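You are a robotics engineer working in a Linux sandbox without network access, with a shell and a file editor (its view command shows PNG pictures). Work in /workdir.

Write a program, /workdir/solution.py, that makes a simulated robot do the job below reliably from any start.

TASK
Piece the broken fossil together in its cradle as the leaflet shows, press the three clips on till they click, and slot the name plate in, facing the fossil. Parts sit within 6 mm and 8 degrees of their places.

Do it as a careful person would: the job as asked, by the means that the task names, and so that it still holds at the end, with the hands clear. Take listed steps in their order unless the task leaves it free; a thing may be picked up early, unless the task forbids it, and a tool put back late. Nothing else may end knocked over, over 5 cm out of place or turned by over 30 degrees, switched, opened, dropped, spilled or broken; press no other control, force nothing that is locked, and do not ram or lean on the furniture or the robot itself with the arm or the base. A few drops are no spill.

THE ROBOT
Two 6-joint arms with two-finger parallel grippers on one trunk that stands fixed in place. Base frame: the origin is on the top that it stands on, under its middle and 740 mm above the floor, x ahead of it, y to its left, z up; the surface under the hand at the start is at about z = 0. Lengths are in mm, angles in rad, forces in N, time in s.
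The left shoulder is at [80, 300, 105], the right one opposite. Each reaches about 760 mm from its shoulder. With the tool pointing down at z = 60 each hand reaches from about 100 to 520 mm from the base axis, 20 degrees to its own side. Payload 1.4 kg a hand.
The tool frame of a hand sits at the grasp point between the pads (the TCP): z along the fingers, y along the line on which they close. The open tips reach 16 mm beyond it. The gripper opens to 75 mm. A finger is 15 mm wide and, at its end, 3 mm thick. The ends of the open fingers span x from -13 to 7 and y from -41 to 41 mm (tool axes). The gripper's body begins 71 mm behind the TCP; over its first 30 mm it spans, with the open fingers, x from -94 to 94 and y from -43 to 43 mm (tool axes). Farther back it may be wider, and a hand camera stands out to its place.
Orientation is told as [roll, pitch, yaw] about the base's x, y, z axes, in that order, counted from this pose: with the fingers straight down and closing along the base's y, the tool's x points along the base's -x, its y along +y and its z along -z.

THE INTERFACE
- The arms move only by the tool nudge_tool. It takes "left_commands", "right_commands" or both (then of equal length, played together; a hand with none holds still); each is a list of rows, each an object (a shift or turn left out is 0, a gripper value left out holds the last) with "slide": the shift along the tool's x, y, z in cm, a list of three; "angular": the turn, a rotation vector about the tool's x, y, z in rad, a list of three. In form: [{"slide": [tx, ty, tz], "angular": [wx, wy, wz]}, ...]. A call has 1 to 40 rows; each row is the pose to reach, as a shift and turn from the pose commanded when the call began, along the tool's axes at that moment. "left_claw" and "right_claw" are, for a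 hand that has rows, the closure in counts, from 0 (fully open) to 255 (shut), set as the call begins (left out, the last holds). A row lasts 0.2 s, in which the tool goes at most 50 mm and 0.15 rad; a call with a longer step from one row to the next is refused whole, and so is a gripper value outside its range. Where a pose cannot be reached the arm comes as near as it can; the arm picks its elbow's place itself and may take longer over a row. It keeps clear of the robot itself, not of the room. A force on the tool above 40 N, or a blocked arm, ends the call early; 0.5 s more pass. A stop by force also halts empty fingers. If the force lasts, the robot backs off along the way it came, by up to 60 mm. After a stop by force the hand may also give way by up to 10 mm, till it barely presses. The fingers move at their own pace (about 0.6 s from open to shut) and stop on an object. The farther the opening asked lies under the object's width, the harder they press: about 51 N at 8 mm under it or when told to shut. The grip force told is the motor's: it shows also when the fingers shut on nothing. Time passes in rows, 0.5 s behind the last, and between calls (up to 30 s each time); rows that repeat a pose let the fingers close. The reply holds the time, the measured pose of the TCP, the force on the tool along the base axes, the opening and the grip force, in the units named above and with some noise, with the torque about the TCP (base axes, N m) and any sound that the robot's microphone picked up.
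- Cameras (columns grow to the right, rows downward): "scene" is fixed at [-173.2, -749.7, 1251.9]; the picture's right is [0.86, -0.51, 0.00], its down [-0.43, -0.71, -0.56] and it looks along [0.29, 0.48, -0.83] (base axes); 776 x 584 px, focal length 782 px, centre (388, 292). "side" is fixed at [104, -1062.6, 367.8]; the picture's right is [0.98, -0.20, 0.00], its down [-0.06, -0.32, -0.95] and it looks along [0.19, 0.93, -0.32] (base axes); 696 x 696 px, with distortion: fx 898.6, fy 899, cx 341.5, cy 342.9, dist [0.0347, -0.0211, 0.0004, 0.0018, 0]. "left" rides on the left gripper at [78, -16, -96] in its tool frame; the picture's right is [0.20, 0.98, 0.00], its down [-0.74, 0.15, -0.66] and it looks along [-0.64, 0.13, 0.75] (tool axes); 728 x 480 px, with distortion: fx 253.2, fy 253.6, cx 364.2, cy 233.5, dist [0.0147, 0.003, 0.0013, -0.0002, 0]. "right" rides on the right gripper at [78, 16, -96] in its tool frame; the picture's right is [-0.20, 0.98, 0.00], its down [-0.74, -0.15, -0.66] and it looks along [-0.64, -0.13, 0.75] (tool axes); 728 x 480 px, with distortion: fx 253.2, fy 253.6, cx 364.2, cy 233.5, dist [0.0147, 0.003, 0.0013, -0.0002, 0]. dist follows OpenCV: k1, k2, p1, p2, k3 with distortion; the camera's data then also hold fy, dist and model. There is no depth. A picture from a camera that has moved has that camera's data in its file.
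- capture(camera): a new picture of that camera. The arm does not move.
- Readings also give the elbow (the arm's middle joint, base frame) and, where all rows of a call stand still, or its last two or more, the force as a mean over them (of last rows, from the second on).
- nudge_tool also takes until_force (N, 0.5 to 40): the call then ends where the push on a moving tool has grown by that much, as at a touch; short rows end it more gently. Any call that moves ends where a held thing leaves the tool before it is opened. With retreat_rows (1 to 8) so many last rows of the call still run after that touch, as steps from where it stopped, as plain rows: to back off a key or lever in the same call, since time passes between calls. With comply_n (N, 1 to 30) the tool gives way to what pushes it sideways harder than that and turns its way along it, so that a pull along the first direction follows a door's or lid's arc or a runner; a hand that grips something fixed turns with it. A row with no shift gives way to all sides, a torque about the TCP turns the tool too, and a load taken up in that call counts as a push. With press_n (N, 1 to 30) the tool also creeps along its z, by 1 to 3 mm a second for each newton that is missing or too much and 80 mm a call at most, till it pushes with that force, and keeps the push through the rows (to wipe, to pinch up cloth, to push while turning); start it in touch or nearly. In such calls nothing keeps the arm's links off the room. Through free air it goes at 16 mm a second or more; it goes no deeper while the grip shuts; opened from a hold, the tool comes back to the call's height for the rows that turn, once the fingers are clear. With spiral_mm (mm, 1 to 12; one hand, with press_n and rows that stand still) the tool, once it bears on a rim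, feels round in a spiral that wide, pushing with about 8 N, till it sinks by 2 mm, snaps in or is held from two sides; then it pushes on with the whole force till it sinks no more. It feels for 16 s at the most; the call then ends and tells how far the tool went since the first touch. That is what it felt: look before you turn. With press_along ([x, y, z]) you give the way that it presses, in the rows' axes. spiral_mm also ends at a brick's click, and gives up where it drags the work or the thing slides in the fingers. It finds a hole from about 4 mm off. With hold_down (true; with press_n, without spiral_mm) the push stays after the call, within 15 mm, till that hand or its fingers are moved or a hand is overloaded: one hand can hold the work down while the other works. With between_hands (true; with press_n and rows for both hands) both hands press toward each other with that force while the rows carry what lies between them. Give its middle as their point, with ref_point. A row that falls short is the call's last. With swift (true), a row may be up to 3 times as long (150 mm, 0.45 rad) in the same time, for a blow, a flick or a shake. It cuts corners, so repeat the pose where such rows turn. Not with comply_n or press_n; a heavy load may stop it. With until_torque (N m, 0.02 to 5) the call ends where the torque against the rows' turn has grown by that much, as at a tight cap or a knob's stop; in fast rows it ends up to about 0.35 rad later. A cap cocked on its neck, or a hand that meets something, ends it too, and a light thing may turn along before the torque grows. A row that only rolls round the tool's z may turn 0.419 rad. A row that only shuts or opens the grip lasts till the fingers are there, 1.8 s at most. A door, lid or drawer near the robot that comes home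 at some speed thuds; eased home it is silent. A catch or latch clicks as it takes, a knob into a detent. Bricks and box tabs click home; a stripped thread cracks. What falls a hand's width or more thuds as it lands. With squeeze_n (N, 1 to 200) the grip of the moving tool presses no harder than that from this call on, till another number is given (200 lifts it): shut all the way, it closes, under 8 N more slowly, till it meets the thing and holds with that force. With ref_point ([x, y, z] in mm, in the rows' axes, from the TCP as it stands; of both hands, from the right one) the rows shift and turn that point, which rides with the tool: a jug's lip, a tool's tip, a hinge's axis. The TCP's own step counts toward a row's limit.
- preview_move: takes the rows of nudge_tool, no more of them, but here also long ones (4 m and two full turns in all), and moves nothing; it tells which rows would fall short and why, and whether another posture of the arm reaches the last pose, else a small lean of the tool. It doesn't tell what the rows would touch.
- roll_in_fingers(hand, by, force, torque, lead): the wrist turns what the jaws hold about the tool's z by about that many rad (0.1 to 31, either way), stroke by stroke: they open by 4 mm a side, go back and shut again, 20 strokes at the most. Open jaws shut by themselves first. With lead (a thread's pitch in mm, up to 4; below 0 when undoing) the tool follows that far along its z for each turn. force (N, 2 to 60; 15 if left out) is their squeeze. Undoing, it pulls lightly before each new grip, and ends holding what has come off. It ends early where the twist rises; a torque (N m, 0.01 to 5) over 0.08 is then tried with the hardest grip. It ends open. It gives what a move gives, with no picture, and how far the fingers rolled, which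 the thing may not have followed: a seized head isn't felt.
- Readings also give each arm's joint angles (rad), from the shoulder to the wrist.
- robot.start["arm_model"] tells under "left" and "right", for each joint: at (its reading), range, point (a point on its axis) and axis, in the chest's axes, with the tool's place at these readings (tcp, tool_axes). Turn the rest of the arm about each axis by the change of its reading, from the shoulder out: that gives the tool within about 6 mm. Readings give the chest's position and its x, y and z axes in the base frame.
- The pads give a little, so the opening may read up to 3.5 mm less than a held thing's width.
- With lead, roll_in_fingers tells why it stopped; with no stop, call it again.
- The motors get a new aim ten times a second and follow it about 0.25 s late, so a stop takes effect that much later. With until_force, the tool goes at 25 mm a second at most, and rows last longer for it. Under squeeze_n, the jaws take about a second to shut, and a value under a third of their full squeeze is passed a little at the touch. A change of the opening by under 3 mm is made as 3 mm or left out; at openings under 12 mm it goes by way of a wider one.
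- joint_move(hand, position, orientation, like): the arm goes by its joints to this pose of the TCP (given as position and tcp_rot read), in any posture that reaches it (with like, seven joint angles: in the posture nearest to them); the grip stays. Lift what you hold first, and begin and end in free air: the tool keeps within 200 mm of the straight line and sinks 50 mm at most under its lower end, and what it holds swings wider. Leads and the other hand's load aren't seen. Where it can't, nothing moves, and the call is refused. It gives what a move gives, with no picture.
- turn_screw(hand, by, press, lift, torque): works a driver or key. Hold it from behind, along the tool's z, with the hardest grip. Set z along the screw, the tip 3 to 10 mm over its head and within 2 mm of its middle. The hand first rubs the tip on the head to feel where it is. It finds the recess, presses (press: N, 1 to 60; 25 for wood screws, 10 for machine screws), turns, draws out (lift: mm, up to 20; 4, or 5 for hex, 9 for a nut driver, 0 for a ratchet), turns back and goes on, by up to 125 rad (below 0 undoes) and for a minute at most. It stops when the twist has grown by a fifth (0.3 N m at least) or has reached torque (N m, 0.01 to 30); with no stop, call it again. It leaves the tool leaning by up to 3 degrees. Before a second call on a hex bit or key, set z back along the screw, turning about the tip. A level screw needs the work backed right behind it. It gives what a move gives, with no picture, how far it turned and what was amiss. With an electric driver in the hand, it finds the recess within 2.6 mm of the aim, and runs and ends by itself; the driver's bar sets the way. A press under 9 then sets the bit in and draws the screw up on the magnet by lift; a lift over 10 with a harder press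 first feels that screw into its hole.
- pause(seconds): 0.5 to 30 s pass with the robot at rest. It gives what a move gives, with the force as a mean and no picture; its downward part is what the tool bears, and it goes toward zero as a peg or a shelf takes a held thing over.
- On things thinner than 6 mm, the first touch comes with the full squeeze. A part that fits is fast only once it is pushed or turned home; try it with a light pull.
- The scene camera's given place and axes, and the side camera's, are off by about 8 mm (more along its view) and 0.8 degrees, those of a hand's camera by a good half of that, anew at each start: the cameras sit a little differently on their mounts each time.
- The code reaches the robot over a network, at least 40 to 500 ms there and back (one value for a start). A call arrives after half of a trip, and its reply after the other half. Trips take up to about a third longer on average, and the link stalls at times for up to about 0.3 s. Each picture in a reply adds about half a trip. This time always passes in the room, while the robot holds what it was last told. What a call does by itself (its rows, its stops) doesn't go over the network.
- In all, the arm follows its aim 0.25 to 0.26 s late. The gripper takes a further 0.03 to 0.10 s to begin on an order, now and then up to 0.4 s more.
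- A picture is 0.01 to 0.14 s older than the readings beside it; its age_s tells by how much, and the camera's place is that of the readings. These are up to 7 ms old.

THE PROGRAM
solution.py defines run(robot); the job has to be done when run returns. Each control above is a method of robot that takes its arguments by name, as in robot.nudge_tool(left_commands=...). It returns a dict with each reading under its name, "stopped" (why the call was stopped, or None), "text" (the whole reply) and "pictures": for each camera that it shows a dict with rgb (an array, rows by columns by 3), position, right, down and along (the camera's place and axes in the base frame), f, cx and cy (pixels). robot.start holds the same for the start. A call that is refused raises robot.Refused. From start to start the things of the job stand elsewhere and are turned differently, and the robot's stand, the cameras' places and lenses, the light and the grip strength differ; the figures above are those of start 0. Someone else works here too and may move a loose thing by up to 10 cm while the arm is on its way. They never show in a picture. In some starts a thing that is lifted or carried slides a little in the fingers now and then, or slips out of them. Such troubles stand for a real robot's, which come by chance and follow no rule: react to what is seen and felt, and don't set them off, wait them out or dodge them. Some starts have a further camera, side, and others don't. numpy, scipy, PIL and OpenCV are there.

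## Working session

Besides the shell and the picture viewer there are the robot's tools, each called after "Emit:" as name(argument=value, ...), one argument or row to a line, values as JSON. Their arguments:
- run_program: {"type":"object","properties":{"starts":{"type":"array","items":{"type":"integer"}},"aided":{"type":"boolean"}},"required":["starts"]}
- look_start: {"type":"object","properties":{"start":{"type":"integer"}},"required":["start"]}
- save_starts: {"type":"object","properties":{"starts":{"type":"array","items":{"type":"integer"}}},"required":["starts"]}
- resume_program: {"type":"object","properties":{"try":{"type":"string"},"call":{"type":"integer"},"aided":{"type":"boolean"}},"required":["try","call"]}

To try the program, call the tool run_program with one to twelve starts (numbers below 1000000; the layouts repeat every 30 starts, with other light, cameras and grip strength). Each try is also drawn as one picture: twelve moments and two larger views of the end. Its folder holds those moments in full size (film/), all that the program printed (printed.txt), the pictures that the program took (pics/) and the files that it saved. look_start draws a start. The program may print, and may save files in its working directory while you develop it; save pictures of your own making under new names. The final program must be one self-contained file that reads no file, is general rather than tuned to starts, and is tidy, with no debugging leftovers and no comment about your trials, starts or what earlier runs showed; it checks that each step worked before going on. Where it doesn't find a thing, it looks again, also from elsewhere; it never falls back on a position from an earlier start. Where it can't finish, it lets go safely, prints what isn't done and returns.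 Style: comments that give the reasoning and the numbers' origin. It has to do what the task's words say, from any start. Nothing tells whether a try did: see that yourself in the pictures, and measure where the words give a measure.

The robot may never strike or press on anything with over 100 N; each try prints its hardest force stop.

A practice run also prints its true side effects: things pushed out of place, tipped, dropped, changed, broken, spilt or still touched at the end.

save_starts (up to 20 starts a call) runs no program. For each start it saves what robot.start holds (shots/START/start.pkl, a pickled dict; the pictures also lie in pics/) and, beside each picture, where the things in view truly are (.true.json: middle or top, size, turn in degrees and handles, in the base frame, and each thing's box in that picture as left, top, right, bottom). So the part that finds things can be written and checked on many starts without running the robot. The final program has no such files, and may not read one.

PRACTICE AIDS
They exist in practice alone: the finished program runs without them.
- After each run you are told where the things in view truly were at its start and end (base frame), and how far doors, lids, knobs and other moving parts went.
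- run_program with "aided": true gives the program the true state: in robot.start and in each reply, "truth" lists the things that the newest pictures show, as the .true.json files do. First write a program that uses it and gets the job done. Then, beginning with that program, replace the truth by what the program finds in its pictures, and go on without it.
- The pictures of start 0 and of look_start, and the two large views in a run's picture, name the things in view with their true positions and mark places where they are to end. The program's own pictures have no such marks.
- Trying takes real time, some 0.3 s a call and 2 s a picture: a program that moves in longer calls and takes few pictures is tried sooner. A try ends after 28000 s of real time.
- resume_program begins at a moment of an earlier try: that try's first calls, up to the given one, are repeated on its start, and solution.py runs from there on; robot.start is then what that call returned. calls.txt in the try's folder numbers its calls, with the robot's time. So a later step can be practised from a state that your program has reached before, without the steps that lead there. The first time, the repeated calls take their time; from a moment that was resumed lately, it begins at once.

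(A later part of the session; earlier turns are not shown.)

```bash
cd /workdir && cat src/e_scene.py
```

```text
def ramp(v, low, high):
    return np.clip((v - low) / (high - low), 0, 1)


PATTERN_STEP, PATTERN_YAWS = 1.3, np.radians(np.arange(0, 360, 10))


def top_patterns():
    """The pieces' tops as seen from above at each yaw: masks, and patterns of length 1 and mean 0."""
    x, y = np.meshgrid(*[np.arange(-62, 63) / 3 * PATTERN_STEP] * 2)
    masks, patterns = [], []
    for k, yaw in itertools.product(range(9), PATTERN_YAWS):
        u, v = x * math.cos(yaw) + y * math.sin(yaw), y * math.cos(yaw) - x * math.sin(yaw)
        w = half_width(u + PIECE_X[k])
        f = abs(v / w)
        bowed = u + PIECE_X[k] - 0.5 * w * f * f
        arc = np.array(SEPTA)[np.searchsorted(np.add(SEPTA[1:], SEPTA[:-1]) / 2, bowed)]
        white = (abs(bowed - arc) < 0.06 * w) | (f > BORDER) | (f > CENTRE_LINES[1]) & (f < CENTRE_LINES[0])
        on = (f < 1) & (u - v * CUTS[k] > -PIECE_LENGTH[k] / 2) & (u - v * CUTS[k + 1] < PIECE_LENGTH[k] / 2)
        pattern = cv2.GaussianBlur(np.where(f > BEVEL, 0.45, np.where(white, 1, 0.62)), (0, 0), 2.2)[2::3, 2::3]
        on = on[2::3, 2::3]
        masks.append(on.ravel())
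        patterns.append(unit((on * (pattern - pattern[on].mean())).ravel()))
    return np.array(masks, np.float32).T, np.array(patterns, np.float32).T


PATTERN_MASKS, PATTERNS = top_patterns()
# A fit's quality: a thing in view gives 0.5 to 0.9, a bare background under 0.25. Between the fingers
# or under them, their shadows take some of it away.
SEEN, SHADED, ABSENT = 0.45, 0.34, 0.28
TABLE_X, TABLE_Y = (0, 560), (-680, 680)  # where the hands can reach things
POLE = np.array([15.0, 0.0])  # the scene camera's, between the arms
POSTS = np.array([POLE, arm_foot(1)[:2], arm_foot(-1)[:2]])  # dark like pieces; within 85 mm nothing can be taken
ASLANT = [turn(0.4 * rz(a)[:, 0]) for a in np.arange(6) * np.pi / 3]  # a piece that leans on a board's edge
Sighting = collections.namedtuple("Sighting", "score part middle T S fit view")


def facing(downs):
    """For each direction, a turn that makes it point down."""
    levels = unit(np.cross(downs, np.ones(3)))
    return [np.array([level, np.cross(level, down), np.negative(down)]) for level, down in zip(levels, downs)]


def rests(shape):
    """The turns in which a part can lie on level ground: a clip on its legs, back or side, a piece on any face."""
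    return facing([-UP, UP, (1, 0, 0)] if shape is CLIP else [-UP, (0, 1, 0), (0, -1, 0)] if shape is PLATE
                  else [-UP, UP, *shape.normals[[0, 1, 2, 12]]])


# Wedged against a rim or the cradle it can lie anyhow: 60 turns, spread evenly by the golden angle.
WEDGED = facing([rz(2.4 * k) @ ry(math.asin((k - 29.5) / 30))[:, 0] for k in range(60)])


def laid(shape, R):
    """The pose with the turn R in which a shape lies on the ground, its middle over the origin."""
    return pose(R, -np.r_[(R @ shape.centre)[:2], (shape.corners @ R[2]).min()])


def rim_contrast(view, C, picture, shape, T, shifts):
    """How much a picture changes across a shape's rim, for each shift of its pose T. The picture holds three
    colours, and the weights of a pixel outside the rim and inside it."""
    middle = shifts.mean(0)
    outline = Outline(view, shape, inv(C) @ shift(*middle) @ T, [])
    rim = np.flatnonzero(outline.outward)
    rim = rim[::1 + len(rim) // 40]
    if len(rim) < 10:
        return np.zeros(len(shifts))
    uv = view.pixels(outline.points[rim] + ((shifts - middle) @ C[:3, :3])[:, None])
    outer, inner = (cv2.remap(picture, (uv + s * outline.normal[rim] * outline.outward[rim, None]).astype(np.float32),
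                              None, cv2.INTER_LINEAR) for s in (3.5, -3.5))
    step = np.tanh(1.5 * np.linalg.norm((outer - inner)[..., :3], axis=2))
    return (step * outer[..., 3] * inner[..., 4]) @ outline.weight[rim] / outline.weight[rim].sum()


class Scene:
    """The things of the job, and how pictures find and follow them."""

    def __init__(self, start):
        kalman = self.kalman = Filter()
        self.arms = [Arm(name, start, kalman) for name in SIDES]
        self.fingers = Thing(kalman, "fingers", "fingers", None)
        self.cradle = Thing(kalman, "cradle", "cradle", CRADLE)
        self.boards = [Thing(kalman, "board", "board", BOARD) for _ in range(2)]
        self.stand = Thing(kalman, "stand", "stand", STAND)
        self.pieces = [Thing(kalman, f"piece {9 - k} from the wide end", "piece", PIECES[k]) for k in range(9)]
        self.clips = [Thing(kalman, f"clip {k + 1}", "clip", CLIP) for k in range(3)]
        self.plate = Thing(kalman, "name plate", "plate", PLATE)
        self.parts = self.pieces + self.clips + [self.plate]
        self.tints = {arm: [] for arm in self.arms}
        self.update(start)

    def found(self):
        return [t for t in [self.cradle, *self.boards, self.stand, *self.parts]
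                if t.T is not None and not (isinstance(t.parent, Thing) and t.parent.T is None)]

    def loose(self, kind):
        """The parts of a kind that are neither home nor in a hand, found or not."""
        return [t for t in self.parts if t.kind == kind and not t.done and not isinstance(t.parent, Arm)]

    def held(self, arm):
        return next((t for t in self.parts if t.parent is arm), None)

    def forget(self, ground):
        """A board or the cradle is lost, with what sits loosely in it."""
        for rider in [self.stand, *self.parts]:
            if rider.parent is ground and not rider.done:
                rider.lose()
        ground.lose()

    def forget_all(self):
        """A wrong match can spoil what is known of the arms, and with it all else. What is home or held stays so."""
        for part in self.loose("piece") + self.loose("clip") + self.loose("plate"):
            part.lose()
        for ground in [self.cradle, *self.boards]:
            self.forget(ground)
        for arm in self.arms:
            arm.forget()
            if self.held(arm):
                self.held(arm).loosen(spread(0.02, 2))

    def update(self, reply):
        self.readings = {arm: arm.reading(reply) for arm in self.arms}
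        self.recall(self.readings)

    def recall(self, readings):
        for arm in self.arms:
            arm.take(*readings[arm])

    def replay(self, views):
        """Goes through views with the arms as they stood in each."""
        for view in views:
            self.recall(view.readings)
            yield view
        self.recall(self.readings)

    def floor(self, points):
        """The height of the table, a board, the cradle or a rim under each of the points."""
        flat = np.atleast_2d(points) * [1, 1, 0]
        height = np.zeros(len(flat))
        for thing, top in [(self.cradle, DECK)] + [(board, BOARD_FLOOR) for board in self.boards]:
            if thing.T is not None:
                beyond = (abs(apply(inv(thing.T), flat)) - thing.shape.high)[:, :2].max(1)
                height[beyond < 0] = top + 3
                height[beyond < -5] = top
        return height

    def resting(self, part, T, yaw, sideways):
        """Sets a pose down on what lies under it. Gives the pose and its covariance: on level ground only
        yaw and sideways shift are in doubt, on a rim or the cradle also tilt and height."""
        corners = apply(T, part.shape.corners)
        lowest = corners[:, 2].min()
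        feet = np.vstack([corners[corners[:, 2] < lowest + 12] + (x, y, 0) for x in (-3, 3) for y in (-3, 3)])
        heights, middle = self.floor(feet), feet.mean(0)
        level = np.ptp(heights) == 0 and heights[0] < DECK and abs(T[2, :3]).max() > 0.999
        height = (heights.min() + np.median(heights)) / 2
        if part.kind != "piece":  # it is long enough to bridge a step, and slopes with it
            spans = (feet - middle)[:, :2]
            dx, dy = np.linalg.solve(spans.T @ spans + 100 * len(feet) * np.eye(2), spans.T @ heights)
            T, height = pose(turn((dy, -dx, 0)), middle) @ shift(*-middle) @ T, heights.mean()
        S = spread((0.004, 0.004, yaw), (sideways, sideways, 0.25)) if level else spread(max(yaw, 0.1), max(sideways, 4))
        turned = adjoint(pose(T[:3, :3].T))
        return shift(0, 0, height - lowest) @ T, turned @ S @ turned.T

    # Following things whose poses are roughly known

    def in_camera(self, view, thing):
        """A thing's expected pose in the camera's frame, its covariance, and its change with the state."""
        (C, by_camera), (T, by_thing) = view.arm.camera(), thing.placed()
        T = inv(C) @ T
        J = by_thing - adjoint(inv(T)) @ by_camera
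        # A thing may look a pixel too large or too small, and so too near or too far. A held one looks
        # the same in each picture, so its errors do not average out.
        ray = inv(T)[:3, 3] - thing.shape.centre
        pixels = 3 if thing.parent is view.arm and thing is not self.fingers else 1
        ray = np.r_[0, 0, 0, ray] * pixels * np.linalg.norm(ray) / (view.focal[0] * thing.shape.radius)
        return T, J @ self.kalman.P @ J.T + spread(0.001, 0.12) + np.outer(ray, ray), J

    def hands(self, view):
        C = inv(view.arm.camera()[0])
        return [(hand_shape(round(arm.opening), arm.side), C @ arm.where()) for arm in self.arms]

    def around(self, view, but):
        """Everything but one thing, placed in the camera's frame."""
        C = inv(view.arm.camera()[0])
        placed = [(t.shape, C @ t.where()) for t in self.found() if t is not but]
        return placed if but is self.fingers else placed + self.hands(view)

    def fit(self, view, thing, moved=0):
        T, S, _ = self.in_camera(view, thing)
        return Fit(view, thing.shape, T, S + moved, self.around(view, thing))

    def accept(self, view, thing, fit):
        """The Kalman update. The fit has already weighed the picture against the expectation."""
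        for _ in range(3):
            T, S, J = self.in_camera(view, thing)
            gain = np.linalg.solve(S, J @ self.kalman.P).T
            x = change(T, fit.T)
            self.kalman.correct(gain @ x)
            if np.linalg.norm(x[:3]) < 0.02 and np.linalg.norm(x[3:]) < 8:
                break
        P = self.kalman.P - gain @ (S - np.linalg.inv(np.linalg.inv(S) + fit.H)) @ gain.T
        self.kalman.P = (P + P.T) / 2

    def in_sight(self, view, thing, fit):
        """Does enough of a thing's outline show to judge by? That is about its own width in the picture."""
        span = thing.shape.radius * view.focal[0] / np.linalg.norm(apply(fit.T, thing.shape.centre))
        return fit.length >= min(max(80, 2 * span), 400)

    def shows(self, view, thing):
        """True if a view shows a thing where it is expected, False if it should but does not, else None."""
        fit = self.fit(view, thing)
        return bool(fit.quality >= SEEN) if self.in_sight(view, thing, fit) and not ABSENT < fit.quality < SEEN else None

    def follow(self, view, thing, moved=None, enough=SEEN):
        """The same, but the thing is also measured. `moved` is the covariance of a push or slip, which is
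        believed only if the picture then fits clearly better."""
        fit = self.fit(view, thing)
        if not self.in_sight(view, thing, fit):
            return None
        if moved is not None:
            other = self.fit(view, thing, moved)
            if other.quality > max(enough, fit.quality + 0.07) and other.length > 0.7 * fit.length:
                thing.loosen(moved)
                fit = other
        if fit.quality < enough:
            return False if fit.quality < ABSENT else None
        self.accept(view, thing, fit)
        return True

    def see_fingers(self, view):
        """The fingers' outline tells how the camera sits on its mount."""
        self.fingers.shape = finger_shape(view.arm.opening)
        self.fingers.put(np.eye(4), spread(0.003, 0.2), view.arm)
        self.follow(view, self.fingers)
        self.fingers.put(None)

    def calibrate(self, pairs):
        """Follows things through views, given as pairs (view, thing). The fullest and nearest sights come
        first and each helps the next: a fit to a mere corner goes wrong unless the arm is well known by then."""
        ranks = {}
        for view, thing in pairs:
            for _ in self.replay([view]):
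                T = inv(view.arm.camera()[0]) @ thing.where()
                distance = np.linalg.norm(apply(T, thing.shape.centre))
                if distance < 260 + thing.shape.radius:
                    ranks[view, thing] = distance / 1000 - view.inside(view.pixels(apply(T, thing.shape.skin))).mean()
        for view, thing in sorted(ranks, key=ranks.get):
            for _ in self.replay([view]):
                self.follow(view, thing)

    # Finding things

    def bare(self, view, known):
        """The pixels that show neither the hands nor the known things."""
        C = inv(view.arm.camera()[0])
        return ~(view.paint(self.hands(view), 8) | view.paint([(t.shape, C @ t.where()) for t in known], 3))

    def hues(self, view):
        """Pictures of log(red / green) and log(green / blue), less the table's own, which takes out the cast."""
        return -np.diff(np.log(view.image + 4)) - np.median(self.tints[view.arm], 0).astype(np.float32)

    def note_tint(self, view):
        """Nothing large in view is less yellow than the table."""
        hues = -np.diff(np.log(view.image[:200:4, ::4] + 4))[self.bare(view, [])[:200:4, ::4]]
        self.tints[view.arm].append(np.median(hues[hues.sum(1) <= np.percentile(hues.sum(1), 35)], 0))

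    def from_above(self, view, picture, z, xs, ys):
        return view.flatten(picture.astype(np.float32), inv(view.arm.camera()[0]) @ shift(0, 0, z), xs, ys)

    def find_large(self, views, thing, z, features, template, yaws):
        """Slides a top view of the cradle or a board over the pictures, and fits the best matches. Gives the
        view in which it was found, if any."""
        step, matches, tries = 6, [], []
        xs, ys = np.arange(-130, 760, step), np.arange(-800, 800, step)
        x, y = np.meshgrid(*[np.arange(-32, 33) * step] * 2)
        templates = [template(x * math.cos(a) + y * math.sin(a), y * math.cos(a) - x * math.sin(a)).astype(np.float32)
                     for a in yaws]
        others = [t for t in self.found() if t.parent is None and t not in self.parts]
        for view in self.replay(views):
            eye = view.arm.camera()[0][:3, 3]
            near = ys[abs(ys - eye[1]) < 480]
            seen = self.from_above(view, features(self.hues(view)) * self.bare(view, others)[..., None], z, xs, near)
            # They lie ahead of the arms' feet. Behind these a wooden floor may show.
            seen[(xs < 70) | (xs > TABLE_X[1]) | (np.hypot(xs - eye[0], near[:, None] - eye[1]) > 380)] = 0
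            if (seen[..., 0] > 0.5).sum() > 50:
                scores = np.array([cv2.matchTemplate(seen, t, cv2.TM_CCORR) for t in templates])
                k, row, column = np.unravel_index(scores.argmax(), scores.shape)
< truncated lines 290-354 >
...(view, self.plate) for view in views)

    def colour_map(self, view, kind, known):
        """From 1 where a pixel has the colour of that kind of part to -1 where it has not; 0 where it is hidden."""
        hues = self.hues(view)
        if kind == "clip":  # yellower than wood; glare may be anything
            match = np.maximum(ramp(hues[..., 1] - hues[..., 0], 0.14, 0.28), 0.5 * ramp(view.image[..., 1], 215, 235))
            match = cv2.morphologyEx(match, cv2.MORPH_CLOSE, np.ones((5, 5)))
        else:  # dark, and not red like the felt
            match = ramp(view.lightness(), 0.68, 0.52) * ramp(hues[..., 0], 0.35, 0.2)
        return (2 * match - 1) * self.bare(view, known)

    def blobs(self, view, colours):
        """The places where a colour map is densest, at half the height of a part on what lies there."""
        eye, z = view.arm.camera()[0][:3, 3], 20.0
        xs = np.arange(*TABLE_X, 2.0)
        ys = np.arange(max(TABLE_Y[0], eye[1] - 330), min(TABLE_Y[1], eye[1] + 330), 2.0)
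        density = cv2.GaussianBlur(np.maximum(self.from_above(view, colours, z, xs, ys), 0), (0, 0), 5.5)
        rows, columns = np.nonzero((density == cv2.dilate(density, np.ones((19, 19)))) & (density > 0.3))
        rays = [r for r in np.c_[xs[columns], ys[rows], np.full(len(rows), z)] - eye if np.linalg.norm(r) < -1.8 * r[2]]
        places = [eye + r * (self.floor(eye + r)[0] + 11 - eye[2]) / r[2] for r in rays]
        return [place for place in places if np.linalg.norm(POSTS - place[:2], axis=1).min() > 85]

    def far_limit(self, part):
        """Beyond this x a part cannot have fallen. The leaflet stands there, whose drawings look like parts."""
        placed = [(t.shape, t.where()) for t in self.found()] + [(part.shape, part.last_seen)]
        return max([425] + [apply(T, shape.corners)[:, 0].max() + 10 for shape, T in placed if T is not None])

    def unexplained(self, views, part):
        """The places where most views show the colour of a part, though nothing is known there."""
        known, limit, places = [t for t in self.found() if t not in [self.cradle, *self.boards]], self.far_limit(part), []
        spots = [spot for view in self.replay(views) for spot in self.blobs(view, self.colour_map(view, part.kind, known))
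                 if spot[0] < limit]
        for spot in sorted(spots, key=lambda p: -sum(np.linalg.norm(p - other) < 20 for other in spots)):
            if all(np.linalg.norm(spot - place) > 50 for place in places):
                places.append(spot)
        return places[:4]

    def try_pose(self, view, part, T, S):
        """Fits a part at a guessed pose, and leaves what is known of it as it was."""
        C, J = view.arm.camera()
        T = inv(C) @ T
        J = adjoint(inv(T)) @ J
        return Fit(view, part.shape, T, S + J @ self.kalman.P @ J.T, self.around(view, part))

    def read_top(self, view, place, tilt):
        """Which piece's top shows near a place? Gives (likeness, piece, pose) for each."""
        C, plane = view.arm.camera()[0], pose(tilt, place) @ shift(0, 0, 9)
        steps = np.arange(-32, 33) * PATTERN_STEP
        grey = cv2.GaussianBlur(view.image.mean(2), (0, 0), 0.6 * view.focal[0] / np.linalg.norm(place - C[:3, 3]))
        top = np.sqrt(view.flatten(grey, inv(C) @ plane, steps, steps))
        patches = np.lib.stride_tricks.sliding_window_view(top - top.mean(), (41, 41)).reshape(625, -1)
        variance = (patches * patches) @ PATTERN_MASKS - (patches @ PATTERN_MASKS) ** 2 / PATTERN_MASKS.sum(0)
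        likeness = ((patches @ PATTERNS) / np.sqrt(np.maximum(variance, 1))).reshape(25, 25, 9, -1)
        guesses = []
        for k, piece in enumerate(self.pieces):
            row, column, yaw = np.unravel_index(likeness[:, :, k].argmax(), likeness[:, :, k].shape)
            T = plane @ pose(rz(PATTERN_YAWS[yaw]), (steps[column + 20], steps[row + 20], -20))
            guesses.append((likeness[:, :, k].max(), piece, T))
        return guesses

    def match_silhouette(self, view, colours, place, part, rest):
        """The pose in a way of resting whose silhouette covers a colour map best: (score, part, pose)."""
        eye, step, best = view.arm.camera()[0][:3, 3], 1.5, []
        seen = self.from_above(view, colours, place[2], *(place[k] + np.arange(-72, 73) * step for k in (0, 1)))
        for yaw in np.radians(np.arange(0, 360, 8)):
            T = shift(*(place - 11 * UP)) @ laid(part.shape, rz(yaw) @ rest)
            silhouette = np.zeros((85, 85), np.uint8)
            for hull in part.shape.hulls:
                rays = apply(T, hull) - eye
                flat = (eye + rays * (place[2] - eye[2]) / rays[:, 2:] - place)[:, :2] / step + 42
                cv2.fillConvexPoly(silhouette, cv2.convexHull((flat * 8).astype(np.int32)), 1, shift=3)
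            template = (1.4 * silhouette - 0.4 * cv2.dilate(silhouette, np.ones((7, 7), np.uint8))).astype(np.float32)
            _, score, _, (column, row) = cv2.minMaxLoc(cv2.matchTemplate(seen, template, cv2.TM_CCORR))
            best.append((score / abs(template).sum(), part, shift((column - 30) * step, (row - 30) * step, 0) @ T))
        return max(best, key=lambda g: g[0])

    def sightings(self, view, kind, known, thorough=False, near=None):
        """The loose parts of a kind that a view may show besides the known things."""
        colours, seen, loose = self.colour_map(view, kind, known), [], self.loose(kind)
        for place in self.blobs(view, colours):
            if near is not None and np.linalg.norm(place - near) > loose[0].shape.radius:
                continue
            if kind == "clip":
                guesses = [self.match_silhouette(view, colours, place, loose[0], rest) for rest in rests(CLIP)]
            else:
                guesses = [g for tilt in [np.eye(3)] + ASLANT * thorough for g in self.read_top(view, place, tilt)
                           if g[1] in loose]
                guesses = sorted(guesses, key=lambda g: -g[0])[:8 if thorough else 4]
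                guesses = [g for g in guesses if g[0] > guesses[0][0] - 0.17]
            fitting = {}
            for likeness, part, T in guesses:
                if likeness > 0.28:
                    T, S = self.resting(part, T, 0.08, 2.5)
                    fit = self.try_pose(view, part, T, S)
                    if fit.quality > SEEN and fit.length > 110:
                        middle = apply(view.arm.camera()[0] @ fit.T, part.shape.centre)
                        sighting = Sighting(likeness + 2 * fit.quality - 1.2, part, middle, T, S, fit, view)
                        fitting[likeness * fit.quality * math.sqrt(fit.length)] = sighting
            # A clip's bar fits in any way of resting; the right one explains more of its outline.
            seen += [fitting[key] for key in sorted(fitting, reverse=True)[:1 if kind == "clip" else None]]
        return seen

    def search(self, views, kind, thorough=False):
        """Looks for the parts of a kind that are not found. All sightings of a spot vote on which part is there."""
        loose, spots = self.loose(kind), []
        missing = [t for t in loose if t.T is None]
        if not missing:
            return
        known = [t for t in self.found() if t not in [self.cradle, *self.boards]]
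        for view in self.replay(views):
            for new in self.sightings(view, kind, known, thorough):
                spot = next((s for s in spots if np.linalg.norm(s[0].middle - new.middle) < 20), None)
                spots.append([new]) if spot is None else spot.append(new)
        votes = np.zeros((len(spots), len(loose)))
        for (i, spot), (j, part) in itertools.product(enumerate(spots), enumerate(loose)):
            votes[i, j] = np.linalg.norm([max(s.score, 0) for s in spot if s.part.shape is part.shape])
        # A spot that looks clearly more like a piece known elsewhere is left alone.
        votes *= (votes > 0.25) & (votes > 0.7 * votes.max(1, initial=0)[:, None]) & [t in missing for t in loose]
        for i, j in sorted(zip(*linear_sum_assignment(-votes)), key=lambda pair: -votes[pair]):
            part = loose[j]
            if votes[i, j] > 0:
                best = max((s for s in spots[i] if s.part.shape is part.shape), key=lambda s: s.score)
                if all(clearance(part.shape, best.T, t.shape, t.where(), 1) > -4 for t in loose if t.T is not None):
                    part.put(best.T, best.S)
                    for view in self.replay([best.view]):
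                        self.accept(view, part, best.fit)
                    self.calibrate((view, part) for view in views if view is not best.view)

    def news(self, view, kind):
        """A view without what known things explain: else the edges of cradle and boards add up to any outline.
        It also marks the pixels that have the colour of a kind of part: brass, grey or dark grey."""
        grounds, fresh, hues = [t for t in [self.cradle, *self.boards] if t.T is not None], copy.copy(view), self.hues(view)
        usable = self.bare(view, [t for t in self.found() if t not in grounds]).astype(np.uint8)
        usable[round(view.size[1]):] = 0
        for outline in (Outline(view, ground.shape, self.in_camera(view, ground)[0], []) for ground in grounds):
            if outline.length:
                along = 3 * outline.normal[:, ::-1] * [-1, 1]
                dashes = np.stack([outline.uv - along, outline.uv + along], 1)[outline.edges(2.5, 1)[1][:, 0] > 0.3]
                cv2.polylines(usable, dashes.round().astype(np.int32), False, 0, 5)
        fresh.usable = usable > 0
        fresh.own = hues[..., 1] - hues[..., 0] > 0.14 if kind == "clip" else hues.sum(2) < 0.4
        if kind == "piece":
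            fresh.own &= view.lightness() < 0.8
        return fresh

    def scan(self, views, fresh, part, spots, turns, yaws):
        """Slides a part's silhouette over spots on the ground, in each turn and at each yaw. Gives the poses along
        whose rim the colour changes most in all views together, the best first, and each spot's best score."""
        sights, guesses, best = [], [], np.zeros(len(spots))
        for view, new in zip(self.replay(views), fresh):
            picture = np.dstack([np.log(cv2.GaussianBlur(view.image, (0, 0), 1.2) + 10), new.usable,
                                 new.usable * (0.5 + 0.5 * new.own)])
            sights.append((view, view.arm.camera()[0], picture.astype(np.float32)))
        corner = spots.min(0) - 60
        ground = self.floor(corner + np.mgrid[:262, :262, :1].reshape(3, -1).T).reshape(262, 262)
        for R in turns:
            found = []
            for yaw in np.arange(yaws) * 2 * np.pi / yaws:
                T = laid(part.shape, rz(yaw) @ R)
                skin = apply(T, part.shape.skin[::3])
                rows, columns = ((spots - corner)[:, None, :2] + skin[:, :2]).astype(int).T
                at = np.c_[spots[:, :2], (ground[rows, columns] - skin[:, 2:]).max(0)]  # so high that it just touches
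                scores = sum(rim_contrast(*sight, part.shape, T, at) for sight in sights)
                found.append((scores.max(), shift(*at[scores.argmax()]) @ T))
                best = np.maximum(best, scores)
            guesses += sorted(found, key=lambda g: -g[0])[:yaws // 4]
        return [T for _, T in sorted(guesses, key=lambda g: -g[0])[:48]], best

    def judge(self, views, fresh, part, T, S):
        """Fits a guessed pose to one view after the other. Gives how well the result fits their news, and the pose."""
        for view in self.replay(views):
            T, S = view.arm.camera()[0] @ self.try_pose(view, part, T, S).T, S / 2 + spread(0.03, 1)
        fits = [self.try_pose(view, part, T, spread(0.04, 2)) for view in self.replay(fresh)]
        lengths = np.array([min(fit.length, 120) for fit in fits])
        inside = np.concatenate([v.own[v.paint([(part.shape, fit.T)], 0) & v.usable] for v, fit in zip(fresh, fits)])
        plausible = inside.sum() > (0.5 if part.kind == "clip" else 0.7) * len(inside)  # glare takes some of the hue
        return plausible * lengths @ [fit.quality for fit in fits] / max(lengths.sum(), 240), T

    def search_fallen(self, views, part, place):
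        """Looks within 70 mm of a place for a part that may lie anyhow. Its faces look much alike, so a pose
        counts only if it fits in views from several sides."""
        spots = place + np.mgrid[-70:71:2.5, -70:71:2.5, :1].reshape(3, -1).T
        spots[:, 0] = np.minimum(spots[:, 0], self.far_limit(part))
        fresh = [self.news(view, part.kind) for view in self.replay(views)]
        guesses, promise = self.scan(views, fresh, part, spots, rests(part.shape), 30)
        tries = [self.judge(views, fresh, part, *self.resting(part, T, 0.1, 2.5)) for T in guesses]
        if max(score for score, _ in tries) < 0.75:
            guesses, _ = self.scan(views, fresh, part, spots[np.argsort(-promise)[:400]], WEDGED, 20)
            tries += [self.judge(views, fresh, part, T, spread(0.15, 3)) for T in guesses]
        score, T = max(tries, key=lambda t: t[0])
        if score > (0.6 if part is self.plate else SEEN):  # the plate's edges are crisp, and the leaflet is full of boxes
            # The plate's outline is the same upside down. It is taken to have fallen by the shorter turn.
            if part is self.plate and part.last_seen is not None:
                flipped = T @ pose(ry(np.pi), 2 * PLATE.centre)
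                T = min(T, flipped, key=lambda way: np.linalg.norm(change(part.last_seen, way)[:3]))
            part.put(T, spread(0.04, 2))
            self.calibrate((view, part) for view in views)

    def confirm(self, view, part):
        """Does a close view show this very part where it is expected? No other guess may fit better."""
        fit = self.fit(view, part, spread(0.02, 1))
        # From above the plate shows nearly edge on, and a toppled piece is dark against its own shadow.
        if fit.quality < (SHADED if part.kind == "plate" or part.kind == "piece" and part.where()[2, 2] < 0.8 else SEEN):
            return False
        if part.kind != "plate":
            others = [t for t in self.found() if t not in [part, self.cradle, *self.boards]]
            T, part.T = part.T, None
            rivals = self.sightings(view, part.kind, others, near=apply(view.arm.camera()[0] @ fit.T, part.shape.centre))
            part.T = T
            corners = apply(fit.T, part.shape.corners)[:, None]
            for rival in rivals:
                apart = np.linalg.norm(corners - apply(rival.fit.T, rival.part.shape.corners), axis=2).min(1).max()
                explains_more = rival.fit.quality * rival.fit.length > fit.quality * fit.length
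                if rival.fit.quality > fit.quality + 0.05:
                    if rival.part.shape is not part.shape or apart > 5 and explains_more:
                        return False
        part.loosen(spread(0.02, 1))
        self.accept(view, part, fit)
        return True
```

```bash
cd /workdir && cat src/d_state.py && cat dev/trace.py && cat dev/ed.py && grep -n "min(" src/f_planning.py
```

```text
# ---------------------------------------------------------------------------- what is known

class Filter:
    """One Kalman filter over the errors of both arms and the poses of all things."""

    def __init__(self):
        self.P, self.members = np.zeros((0, 0)), []

    def add(self, member, deviations):
        n = len(self.P)
        self.P = np.pad(self.P, (0, len(deviations)))
        self.P[n:, n:] = np.diag(np.square(deviations))
        self.members.append(member)
        return slice(n, len(self.P))

    def reset(self, slot, S):
        self.P[slot, :] = self.P[:, slot] = 0
        self.P[slot, slot] = S

    def correct(self, x):
        for member in self.members:
            member.correct(x[member.slot])


class Arm:
    """An arm's readings, and the errors that part them from the truth: six each for the joints' zeros,
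    their sag (rad per N m), the foot's pose, a rest that changes with the posture, and the camera's mount."""

    # The means are the sag that this kind of arm shows under its own weight; the deviations
    # add up to the few millimetres and 2 to 6 degrees that the arms are specified with.
    MEAN = np.r_[0, 0, 0.024, 0, 0, 0, 0, 0.001, -0.002, 0.011, 0.016, 0.017, 0, -0.018, np.zeros(16)]
    DEVIATION = np.r_[0.045, 0.015, 0.018, 0.055, 0.045, 0.045, 1e-4, 0.002, 0.003, 0.006, 0.01, 0.02,
                      0.007, 0.007, 0.02, 3, 3, 3, [0.003] * 3, [0.8] * 3, [0.005] * 3, 2.6, 2.6, 5]

    def __init__(self, name, start, kalman):
        self.name, self.side, self.kalman = name, SIDES[name], kalman
        self.errors, self.slot = self.MEAN.copy(), kalman.add(self, self.DEVIATION)
        tool, self.opening = self.reading(start)
        self.mount = inv(tool) @ camera_pose(start["pictures"][name])
        self.joints = self.command = joint_angles(self.side, tool)

    def forget(self):
        self.errors = self.MEAN.copy()
        self.kalman.reset(self.slot, np.diag(self.DEVIATION ** 2))

    def reading(self, reply):
        roll, pitch, yaw = reply[self.name + "_tcp_rot"]
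        return pose(rz(yaw) @ ry(pitch) @ rx(roll) @ DOWN, reply[self.name + "_position"]), reply[self.name + "_width"]

    def take(self, tool, opening):
        """What is known of a posture's own error fades over about a radian of joint travel, and a little
        with any move or touch."""
        joints = joint_angles(self.side, tool)
        travel = np.linalg.norm(joints - self.joints)
        kept = math.exp(-2 * travel ** 2 - travel / 3 - min(3 * travel, 0.03))
        rest, P = slice(self.slot.start + 18, self.slot.start + 24), self.kalman.P
        self.errors[18:24] *= kept
        P[rest, :] *= kept
        P[:, rest] *= kept
        P[rest, rest] += (1 - kept ** 2) * np.diag(self.DEVIATION[18:24] ** 2)
        self.joints, self.opening = joints, opening

    def correct(self, x):
        self.errors += x

    def placed(self):
        """The tool's true pose, and how it changes with the filter's state."""
        e, torques = self.errors, weight_torques(*linkage(self.side, self.joints))
        T, points, axes = linkage(self.side, self.joints + e[:6] + e[6:12] * torques)
        by_joint = jacobian(T, points, axes)
        T = delta(e[12:18]) @ T @ delta(e[18:24])
        J = np.zeros((6, len(self.kalman.P)))
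        J[:, self.slot] = np.hstack([by_joint, by_joint * torques, adjoint(inv(T)), np.eye(6), np.zeros((6, 6))])
        return T, J

    def where(self):
        return self.tool_at(self.joints)

    def on_tool(self):
        """The camera's pose in the tool's frame."""
        return self.mount @ delta(self.errors[24:])

    def camera(self):
        T, J = self.placed()
        J = adjoint(inv(self.on_tool())) @ J
        J[:, self.slot.stop - 6:self.slot.stop] += np.eye(6)
        return T @ self.on_tool(), J

    def solve(self, T, margin):
        """The joint readings at which the tool truly has the pose T; None unless `margin` within their ranges."""
        e = self.errors
        true = joint_angles(self.side, inv(delta(e[12:18])) @ T @ inv(delta(e[18:24])))
        a = true - e[:6]
        if spare_travel(a) < margin - 0.06:
            return None
        for _ in range(2):
            a = true - e[:6] - e[6:12] * weight_torques(*linkage(self.side, a))
        return a if spare_travel(a) >= margin else None

    def tool_at(self, a):
        """The tool's true pose at the joint readings a."""
        e = self.errors
        true = a + e[:6] + e[6:12] * weight_torques(*linkage(self.side, a))
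        return delta(e[12:18]) @ linkage(self.side, true)[0] @ delta(e[18:24])


class Thing:
    """Its pose T is None while it is not found, and counts from its parent: an arm that holds it,
    a thing that it sits in, or None for the table."""

    def __init__(self, kalman, name, kind, shape):
        self.kalman, self.name, self.kind, self.shape = kalman, name, kind, shape
        self.slot = kalman.add(self, np.ones(6))
        self.T = self.parent = self.grip = self.last_seen = None
        self.done = False

    def put(self, T, S=np.eye(6), parent=None):
        self.T, self.parent = T, parent
        self.kalman.reset(self.slot, S)

    def lose(self):
        if self.T is not None:
            self.last_seen = self.where()
        self.put(None)
        self.done = False

    def loosen(self, S):
        self.kalman.P[self.slot, self.slot] += S

    def correct(self, x):
        if self.T is not None and x.any():
            self.T = self.T @ delta(x)

    def placed(self):
        if self.parent is None:
            T, J = self.T, np.zeros((6, len(self.kalman.P)))
        else:
            T, J = self.parent.placed()
            T, J = T @ self.T, adjoint(inv(self.T)) @ J
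        J[:, self.slot] += np.eye(6)
        return T, J

    def where(self):
        return self.T if self.parent is None else self.parent.where() @ self.T

    def middle(self):
        return apply(self.where(), self.shape.centre)

    def hand_to(self, parent):
        """Lets it ride with another parent from now on, keeping what is known of its pose."""
        T, J = self.placed()
        if parent is not None:
            base, by_parent = parent.placed()
            T = inv(base) @ T
            J = J - adjoint(inv(T)) @ by_parent
        P = self.kalman.P
        P[self.slot, :] = J @ P
        P[:, self.slot] = P @ J.T
        self.T, self.parent = T, parent


def _instrument(rec, echo=False):
    import time, builtins
    out = []
    f = lambda v, p=1: '[' + ' '.join('%.*f' % (p, x) for x in np.ravel(v)) + ']'
    def say(*a):
        line = '%3d ' % len(rec.log) + ' '.join(map(str, a)); out.append(line)
        if echo: builtins.print(line)
    globals()['print'] = lambda *a: (say('PRINT', *a), None if echo else builtins.print(len(rec.log), *a))
    def six(x): return f(np.degrees(x[:3])) + f(x[3:])
    def wrap(cls, name, before=None, after=None):
        if not hasattr(cls, name): return
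        old = getattr(cls, name)
        def new(self, *a, **k):
            c = before(self, *a, **k) if before else None
            r = old(self, *a, **k)
            if after: after(self, c, r, *a, **k)
            return r
        setattr(cls, name, new)
    def inventory(job, *_):
        for t in [job.scene.cradle, *job.scene.boards, *job.scene.parts]:
            say('  ', t.name, 'MISSING' if t.T is None else f(t.middle(), 0) + ' yaw %.0f tilt %.0f' % (np.degrees(math.atan2(t.where()[1, 0], t.where()[0, 0])), np.degrees(math.acos(min(1, t.where()[2, 2])))))
    wrap(Job, 'survey', after=inventory)
    wrap(Job, 'run', after=lambda j, *_: [say('END', p.name, p.done, six(j.offset(p, j.places[p])) if p.T is not None and j.scene.cradle.T is not None else None) for p in j.places] + [say('CPU', time.process_time())])
    now = {}
    def adv(j, p):
        if now.get('part') is not p: say('==== INSTALL', p.name, 't=%.0f' % next((r['time_s'] for n, k, r in rec.log[::-1] if 'time_s' in r), 0))
        now['part'] = p
    wrap(Job, 'advance', adv)
    wrap(Job, 'inspect', lambda j, p: say('==== INSPECT', len(p)))
    wrap(Job, 'search_at', lambda j, p, pl, *a: say('SEARCH AT', f(pl, 0)), lambda j, c, r, p, pl, *a: say('  FOUND', None if p.T is None else f(p.middle(), 0) + ' up ' + f(p.where()[2, :3], 2) + ' x ' + f(p.where()[:3, 0], 2)))
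    wrap(Scene, 'search_fallen', lambda s, *a: time.process_time(), lambda s, c, r, *a: say('  FALLEN cpu %.0f' % (time.process_time() - c)))
    wrap(Job, 'find', lambda j, t, *a: say('FIND', t.name))
    wrap(Planner, 'next_step', None, lambda p, c, r, *a: say('STEP', r and (r.kind, r.hold.arm.name, '%.1f' % r.cost, f(r.hold.grip.G[:3, 2], 2), f(r.hold.grip.G[:3, 3]), f(r.T[:3, 3], 0), 'tilt %.0f' % np.degrees(math.acos(min(1, r.T[2, 2]))), 'daring', p.daring)))
    for n in ('pick', 'set_down', 'pass_over', 'insert', 'press_on', 'put_aside'):
        wrap(Job, n, lambda j, p, *a, n=n: say(n.upper(), p.name))
    wrap(Job, 'grasp', lambda j, arm, p, g: change(p.where() @ g.G, arm.where()), lambda j, c, r, arm, p, g: say('  grasp off', six(c), 'width %.1f of %.1f' % (arm.opening, g.width)))
    wrap(Job, 'watch', None, lambda j, c, r, p: say('  OFFSET', six(j.offset(p, j.places[p]))))
    wrap(Job, 'is_home', None, lambda j, c, r, p: say('  HOME', p.name, r, six(j.offset(p, j.places[p]))))
    last = {}
    wrap(Scene, 'fit', None, lambda s, c, r, v, t, *a: last.setdefault('fits', []).append(r))
    def b(s, v, t, *a):
        last['fits'] = []; return s.in_camera(v, t)[0], t.T
    def a(s, c, r, v, t, *x):
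        if len(rec.log) > 36 and t.kind != 'fingers':
            say('    see', t.name[:8], r, ' '.join('%.2f' % q.quality for q in last['fits']), 'L%d' % last['fits'][0].length, six(change(c[0], s.in_camera(v, t)[0])) if r else '', ('inhand ' + six(change(c[1], t.T))) if r and isinstance(t.parent, Arm) else '')
    wrap(Scene, 'follow', b, a); wrap(Scene, 'confirm', b, a)
    wrap(Scene, 'shows', b, lambda s, c, r, v, t: say('    shows', t.name[:8], r, '%.2f' % last['fits'][0].quality, 'L%d' % last['fits'][0].length, six(change(c[0], last['fits'][0].T))))
    wrap(Job, 'seat', None, lambda j, c, r, *a: say('  SEAT', r))
    def sent(m, c, r, arm, postures, **k):
        r = rec.log[-1][2]
        extra = [l for l in r['text'].split('\n') if not l.startswith(('left_', 'right_', 'chest', 'taken time', 'time_s', 'left joints', 'right joints'))]
        if extra: say('    TEXT', extra)
    wrap(Motion, 'send', None, sent)
    wrap(Motion, 'settle', None, lambda m, c, r, arm, a, *x, **k: say('    settle miss', f(arm.where()[:3, 3] - arm.tool_at(a)[:3, 3]), f((arm.joints - a) * 1e3, 0)))
    wrap(Motion, 'press', None, lambda m, c, r, arm, a, pt, F, *x: say('    press', f(F), 'miss', f(arm.where()[:3, 3] - arm.tool_at(a)[:3, 3]), f(np.degrees(change(arm.tool_at(a), arm.where())[:3])), 'F', f(rec.log[-1][2][arm.name + '_contact_force']), 'spare %.2f' % spare_travel(arm.command)))
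    wrap(Job, 'enter', lambda j, p, pl, *a: last.update(enter=(j, p, pl), n=0), lambda j, c, r, p, pl, *a: (say('  ENTERED', p.kind, last['n']), last.pop('enter')))
    def hop(m, c, r, arm, ps, *a, **k):
        if 'enter' in last and len(ps) == 4 and last['enter'][1].T is not None:
            j, p, pl = last['enter']; last['n'] += 1; say('    hop', six(j.offset(p, pl)), 'F', f(rec.log[-1][2][arm.name + '_contact_force']))
    wrap(Motion, 'move', None, hop)
    wrap(Job, 'lay_in', None, lambda j, c, r, p, pl: say('    laid', six(j.offset(p, pl))))
    def slid(m, c, r, arm, ps, *a, **k):
        p = m.scene.held(arm)
        if a == (3,) and p is not None: say('    slide', f((inv(m.scene.cradle.T) @ p.where())[:3, 3] - (PIECE_X[m.scene.pieces.index(p)], TROUGH_Y, DECK + .3)))
    wrap(Motion, 'move', None, slid)
    wrap(Planner, 'route', None, lambda p, c, r, *a: len(r) > 1 and say('    via', len(r) - 1))
    return out
def sub(f,a,b):
    f='/workdir/src/'+f if '/' not in f else f
    s=open(f).read(); assert s.count(a)==1,(f,a[:70],s.count(a)); open(f,'w').write(s.replace(a,b))
def between(f,a,b,new):
    f='/workdir/src/'+f if '/' not in f else f
    s=open(f).read(); assert s.count(a)==1,(f,a,s.count(a)); i=s.index(a); j=s.index(b,i+1) if b else len(s); open(f,'w').write(s[:i]+new+s[j:])
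88:    way = np.r_[-T[:2, 1] * T[2, 1] / max(1 - T[2, 1] ** 2, 0.25) * min(height, 25), height]
122:        return apply(T, self.outline(arm))[:, 2].min()
128:            height += max(0, level - apply(tool, corners)[:, 2].min())
153:        return min((0.81 * (max(far, 425) - x) + 0.59 * z - radius).min(), (edge - y * arm.side - radius).min(),
154:                   (np.hypot(x - POLE[0], y - POLE[1]) - 70 - radius).min(),
155:                   hand[abs(hand[:, 1]) < abs(points[0, 1]), 0].min(initial=500) - 25 + 25 * self.daring,
156:                   np.linalg.norm(hand - foot, axis=1).min() - 92 + 12 * self.daring)
167:            return min(self.lowest(arm, T) - height, self.room(arm, a, far),
178:        enough, tried = min(0, free(start) - 2, free(goal) - 2), []
180:            tried.append(min(free(a + (b - a) * s) for a, b in zip([start] + route, route) for s in np.arange(1, 11) / 10))
202:        gaps = [apply(T, shape.corners)[:, 2].min(), 8]
205:            gaps[loose] = min(gaps[loose], clearance(shape, T, thing.shape, thing.where(), 8))
224:        if not all(postures) or min(self.room(arm, a, self.far_edge(T[:3, 3])) for a, _ in postures) < 0:
228:            opening = min(grip.width + play, 75)
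230:            fixed, loose = np.min([self.gaps(shape, arm.tool_at(a), part) for a, _ in postures[:3]], 0)
235:        return min(options, key=lambda h: h.cost, default=None)
250:                free = min(shape.distance(apply(T, ring), 30) for shape, T in others)
261:            return min(((h.cost + self.effort(h.arm, T, h.grip, 0), h) for h in holds), key=lambda o: o[0],
292:                        self.room(arm, q, 0) > 0 and apply(arm.tool_at(q), hands[0].corners)[:, 2].min() > height
294:                    cramped = max(0, 0.35 - min(spare_travel(q) for _, q in postures))
307:            if apply(T @ hold.grip.G, hand.corners)[:, 2].min() > -1 and math.cos(pitch) * math.cos(roll) > 0.52:
308:                options.append((hold.cost + 10 * math.acos(min(1, T[2, 2])) + 3 * (pitch ** 2 + roll ** 2), hold, T))
331:        if starts and min((s.cost for s in steps), default=np.inf) > 5:
338:        return min(steps, key=lambda s: s.cost, default=None)
```

```bash
cd /workdir && sed -n 288,356p src/e_scene.py; sed -n 236,347p src/f_planning.py
```

```text
                scores = np.array([cv2.matchTemplate(seen, t, cv2.TM_CCORR) for t in templates])
                k, row, column = np.unravel_index(scores.argmax(), scores.shape)
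                matches.append((scores.max(), view, pose(rz(yaws[k]), (xs[column + 32], near[row + 32], 0))))
        guesses = {view: T for _, view, T in sorted(matches, key=lambda m: -m[0])[:3]
                   if all(np.linalg.norm(T[:3, 3] - other.T[:3, 3]) > 130 for other in others)}
        S = spread((0.001, 0.001, 0.06), (12, 12, 0.2))
        for view in self.replay(guesses):
            # The cradle's colours lie nearly the same when it is turned end for end about its trough.
            for T in [guesses[view]] + [guesses[view] @ pose(rz(np.pi), (0, 2 * TROUGH_Y, 0))] * (thing is self.cradle):
                thing.put(T, S)
                tries.append((self.fit(view, thing), view, T))
        thing.put(None)
        tries = [t for t in tries if t[0].quality > SEEN and t[0].length > 600]
        if not tries:
            return None
        fit, view, T = max(tries, key=lambda t: t[0].quality * t[0].length ** 0.15)
        thing.put(T, S)
        for _ in self.replay([view]):
            self.accept(view, thing, fit)
        return view

    def find_cradle(self, views):
        def features(hues):
            felt = ramp(hues[..., 0], 0.5, 0.7) * ramp(hues[..., 1], 0.3, 0.15)
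            return 2 * np.dstack([ramp(hues.sum(2), 0.45, 0.65) * (1 - felt), felt]) - [1, 0.3]

        def template(x, y):
            body = (abs(x) < 157) & (abs(y) < 65)
            trough = (abs(x) < TROUGH_END) & (abs(y - TROUGH_Y) < half_width(x))
            felt = trough & (x < min([TROUGH_END] + [p.T[0, 3] - 16 for p in self.pieces if p.done]))
            return np.dstack([1.5 * (body & ~trough) - 0.5 * ((abs(x) < 177) & (abs(y) < 85)), 3.0 * felt - 0.5 * body])

        return self.find_large(views, self.cradle, DECK, features, template, np.radians(np.arange(0, 360, 7.5)))

    def find_board(self, views, board):
        def features(hues):
            return np.dstack([2 * ramp(hues.sum(2), 0.06, 0.14) * ramp(hues[..., 0], 0.6, 0.5) - 1] * 2)

        def template(x, y):
            beyond = np.maximum(abs(x) - BOARD_HALF[0], abs(y) - BOARD_HALF[1])
            return np.dstack([1.5 * (beyond < 0) - 0.5 * (beyond < 25)] * 2)

        return self.find_large(views, board, BOARD_FLOOR, features, template, np.radians(np.arange(0, 180, 6)))

    def find_ground(self, views):
        """Finds the cradle and the boards. Seeing them again in the other views tells the arms' errors."""
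        found_in = {t: self.find_cradle(views) if t is self.cradle else self.find_board(views, t)
                    for t in [self.cradle, *self.boards] if t.T is None}
        self.calibrate((view, t) for t, first in found_in.items() for view in views if first not in (None, view))

    def find_plate(self, views):
        """The stand sits in a corner of one board, with the print toward the board's middle."""
        tries, S = [], spread((0.04, 0.005, 0.02), (1, 1, 0.5))
        for view in self.replay(views):
            for board, half_turn in itertools.product([b for b in self.boards if b.T is not None], (0, np.pi)):
                place = pose(rz(half_turn)) @ shift(*STAND_AT)
                self.plate.put(place, S, board)
                eye = apply(inv(self.plate.where()), view.arm.camera()[0][:3, 3])
                if eye[1] < -25 and np.linalg.norm(eye) < 380:
                    tries.append((self.fit(view, self.plate), board, place))
        self.plate.put(None)
        tries = [t for t in tries if t[0].quality > SEEN + 0.05 and t[0].length > 130]
        if tries:
            _, board, place = max(tries, key=lambda t: t[0].quality * t[0].length ** 0.3)
            self.stand.put(place, spread(0.002, 0.2), board)
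            self.plate.put(place, S, board)
            self.calibrate((view, self.plate) for view in views)

    def colour_map(self, view, kind, known):

    def holds(self, part, T, lean, plays, family):
        found = (self.hold(arm, part, T, grip, lean, plays) for arm in self.scene.arms for grip in family)
        return sorted(filter(None, found), key=lambda h: h.cost)

    def resting_places(self, part):
        """Places on level ground with room all round, each with a cost. Close to the robot few grips are left."""
        circle = rod(0, 0, part.shape.radius + 4, 0, 0, STEEL)[0][:12]
        others = [(t.shape, inv(t.where())) for t in self.standing(part) if t not in self.scene.boards]
        for x, y in itertools.product(range(130, 401, 22), range(-374, 375, 22)):
            ring = np.vstack([circle, circle / 2, [0, 0, 0]]) + (x, y, 0)
            heights = self.scene.floor(ring)
            if np.ptp(heights) == 0 and heights[0] in (0, BOARD_FLOOR):
                ring[:, 2] = heights + 6
                free = min(shape.distance(apply(T, ring), 30) for shape, T in others)
                if free > 8 and all(np.hypot(x - p[0], y - p[1]) > 35 for p in self.blocked):
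                    yield ring[-1] - 6 * UP, 15 / free + 0.3 * (heights[0] == 0) + max(0, 230 - x) / 60

    def by_table(self, part, starts, ends):
        """The best way to set a part down upright so that it can be taken again with one of the end holds."""
        def few(holds):
            """The best hold for each arm and each way round."""
            return {(h.arm, *h.grip.G[:3, 1].round()): h for h in holds[::-1] if h.grip.G[2, 2] < -0.7}.values()

        def best(holds, T):
            return min(((h.cost + self.effort(h.arm, T, h.grip, 0), h) for h in holds), key=lambda o: o[0],
                       default=(np.inf, None))

        starts, ends, steps = few(starts), few(ends), []
        for (place, cost), yaw in itertools.product(self.resting_places(part), np.radians(range(0, 360, 20))):
            T = pose(rz(yaw), place)
            first, giver = best(starts, T)
            second, taker = best(ends if first < np.inf else [], T)
            if second < np.inf:
                way = np.linalg.norm(place - part.middle()) / 500
                steps.append(Step(2 + cost + way + first + second, giver, "down", T, taker))
        for step in sorted(steps, key=lambda s: s.cost)[:150]:
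            if all(self.hold(h.arm, part, step.T, h.grip, 0, PLAYS[:1]) for h in (step.hold, step.taker)):
                return [step]
        return []

    def by_hand(self, part, starts, ends):
        """Ways to pass a part to the other hand: between the arms, with the hands coming from both sides."""
        steps, height = [], self.carrying_height()
        for pair in sorted(itertools.product(starts, ends), key=lambda p: p[0].cost + p[1].cost):
            giver, taker = pair
            a, b = giver.grip.G[:3, 2], taker.grip.G[:3, 2]
            hands = [hand_shape(round(h.grip.width + PLAYS[0]), h.arm.side) for h in pair]
            if giver.arm is taker.arm or a @ b > 0.6 or clearance(hands[0], giver.grip.G, hands[1], taker.grip.G, 6) < 5:
                continue
            z, y = -unit(a + b), unit(b - a) * giver.arm.side
            level = pose(np.array([np.cross(y, z), y, z])) @ shift(*-part.shape.centre)
            for x, yaw, pitch, roll in itertools.product((250, 310), (0, -0.4, 0.4), (0, -0.4), (0, -0.3, 0.3)):
                T = pose(rz(yaw) @ ry(pitch) @ rx(roll), (x, 0, height + 55)) @ level
                postures = [(h.arm, h.arm.solve(T @ h.grip.G @ shift(0, 0, -back), 0.12)) for h in pair for back in (0, 50)]
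                if all(q is not None for _, q in postures) and all(
                        self.room(arm, q, 0) > 0 and apply(arm.tool_at(q), hands[0].corners)[:, 2].min() > height
                        for arm, q in postures):
                    cramped = max(0, 0.35 - min(spare_travel(q) for _, q in postures))
                    steps.append(Step(2 + giver.cost + taker.cost + 6 * cramped, giver, "pass", T, taker))
            if len(steps) > 30:
                break
        return steps

    def by_tipping(self, part, starts):
        """A way to set a part down as nearly upright as the hand can tilt: some 40 degrees toward its broad
        side and 57 toward a finger, before its body meets the table. Let go, the part tips onto the nearest face."""
        options = []
        for hold, pitch, roll in itertools.product(starts, np.arange(-7, 8) / 10, (0, -0.4, 0.4, -0.8, 0.8, -1, 1)):
            T = laid(part.shape, ry(pitch) @ rx(roll) @ DOWN @ hold.grip.G[:3, :3].T)
            hand = hand_shape(round(hold.grip.width + PLAYS[1]), hold.arm.side)
            if apply(T @ hold.grip.G, hand.corners)[:, 2].min() > -1 and math.cos(pitch) * math.cos(roll) > 0.52:
                options.append((hold.cost + 10 * math.acos(min(1, T[2, 2])) + 3 * (pitch ** 2 + roll ** 2), hold, T))
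        places = sorted(self.resting_places(part), key=lambda p: p[1] + np.linalg.norm(p[0] - part.middle()) / 500)
        for cost, hold, T in sorted(options, key=lambda o: o[0])[:30]:
            for (place, _), yaw in itertools.product(places[:60:3], np.radians(range(0, 360, 30))):
                goal = pose(rz(yaw), place) @ T
                if self.hold(hold.arm, part, goal, hold.grip, 0, PLAYS[1:]):
                    return Step(cost, hold, "down", goal, None)
        return None

    def starts(self, part, rough=False):
        """The holds with which a part can be taken where it lies, or the one that it is in."""
        if isinstance(part.parent, Arm):
            return [Hold(part.parent, part.grip._replace(G=inv(part.T), cost=0), 0, None)]
        family = grips(part.shape) + (rough_grips(part.shape, part.where()) if rough else [])
        return self.holds(part, part.where(), LEAN_TAKING, PLAYS, family)

    def best_step(self, part, goals):
        final, lean = [g for g in grips(part.shape) if g.final], LEAN_PLACING[part.kind]
        starts, steps = self.starts(part), []
        for start, goal in itertools.product(starts, goals):
            end = start.grip.final and self.hold(start.arm, part, goal, start.grip, lean, (1,))
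            if end:
                steps.append(Step(start.cost + end.cost, start, "home", goal, None))
        if starts and min((s.cost for s in steps), default=np.inf) > 5:
            ends = sorted((h for goal in goals for h in self.holds(part, goal, lean, (1,), final)), key=lambda h: h.cost)
            if part.kind != "plate":
                steps += self.by_table(part, starts, ends)
            if part.kind != "piece" and not steps:
                anyhow = [Hold(arm, grip, grip.cost, None) for arm in self.scene.arms for grip in final]
                steps = self.by_hand(part, starts, ends) or self.by_hand(part, starts, anyhow)
        return min(steps, key=lambda s: s.cost, default=None)

    def next_step(self, part, goals):
        """How to hold a part and where to bring it next, on its way to one of the goals; with no goals, just
        to a free place. None if there is no way."""
        for direct, self.daring in itertools.product((True, False) if goals else (False,), range(4)):
            step = self.best_step(part, goals) if direct else self.by_tipping(part, self.starts(part, rough=True))
            if step is not None:
                return step
        return None
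```

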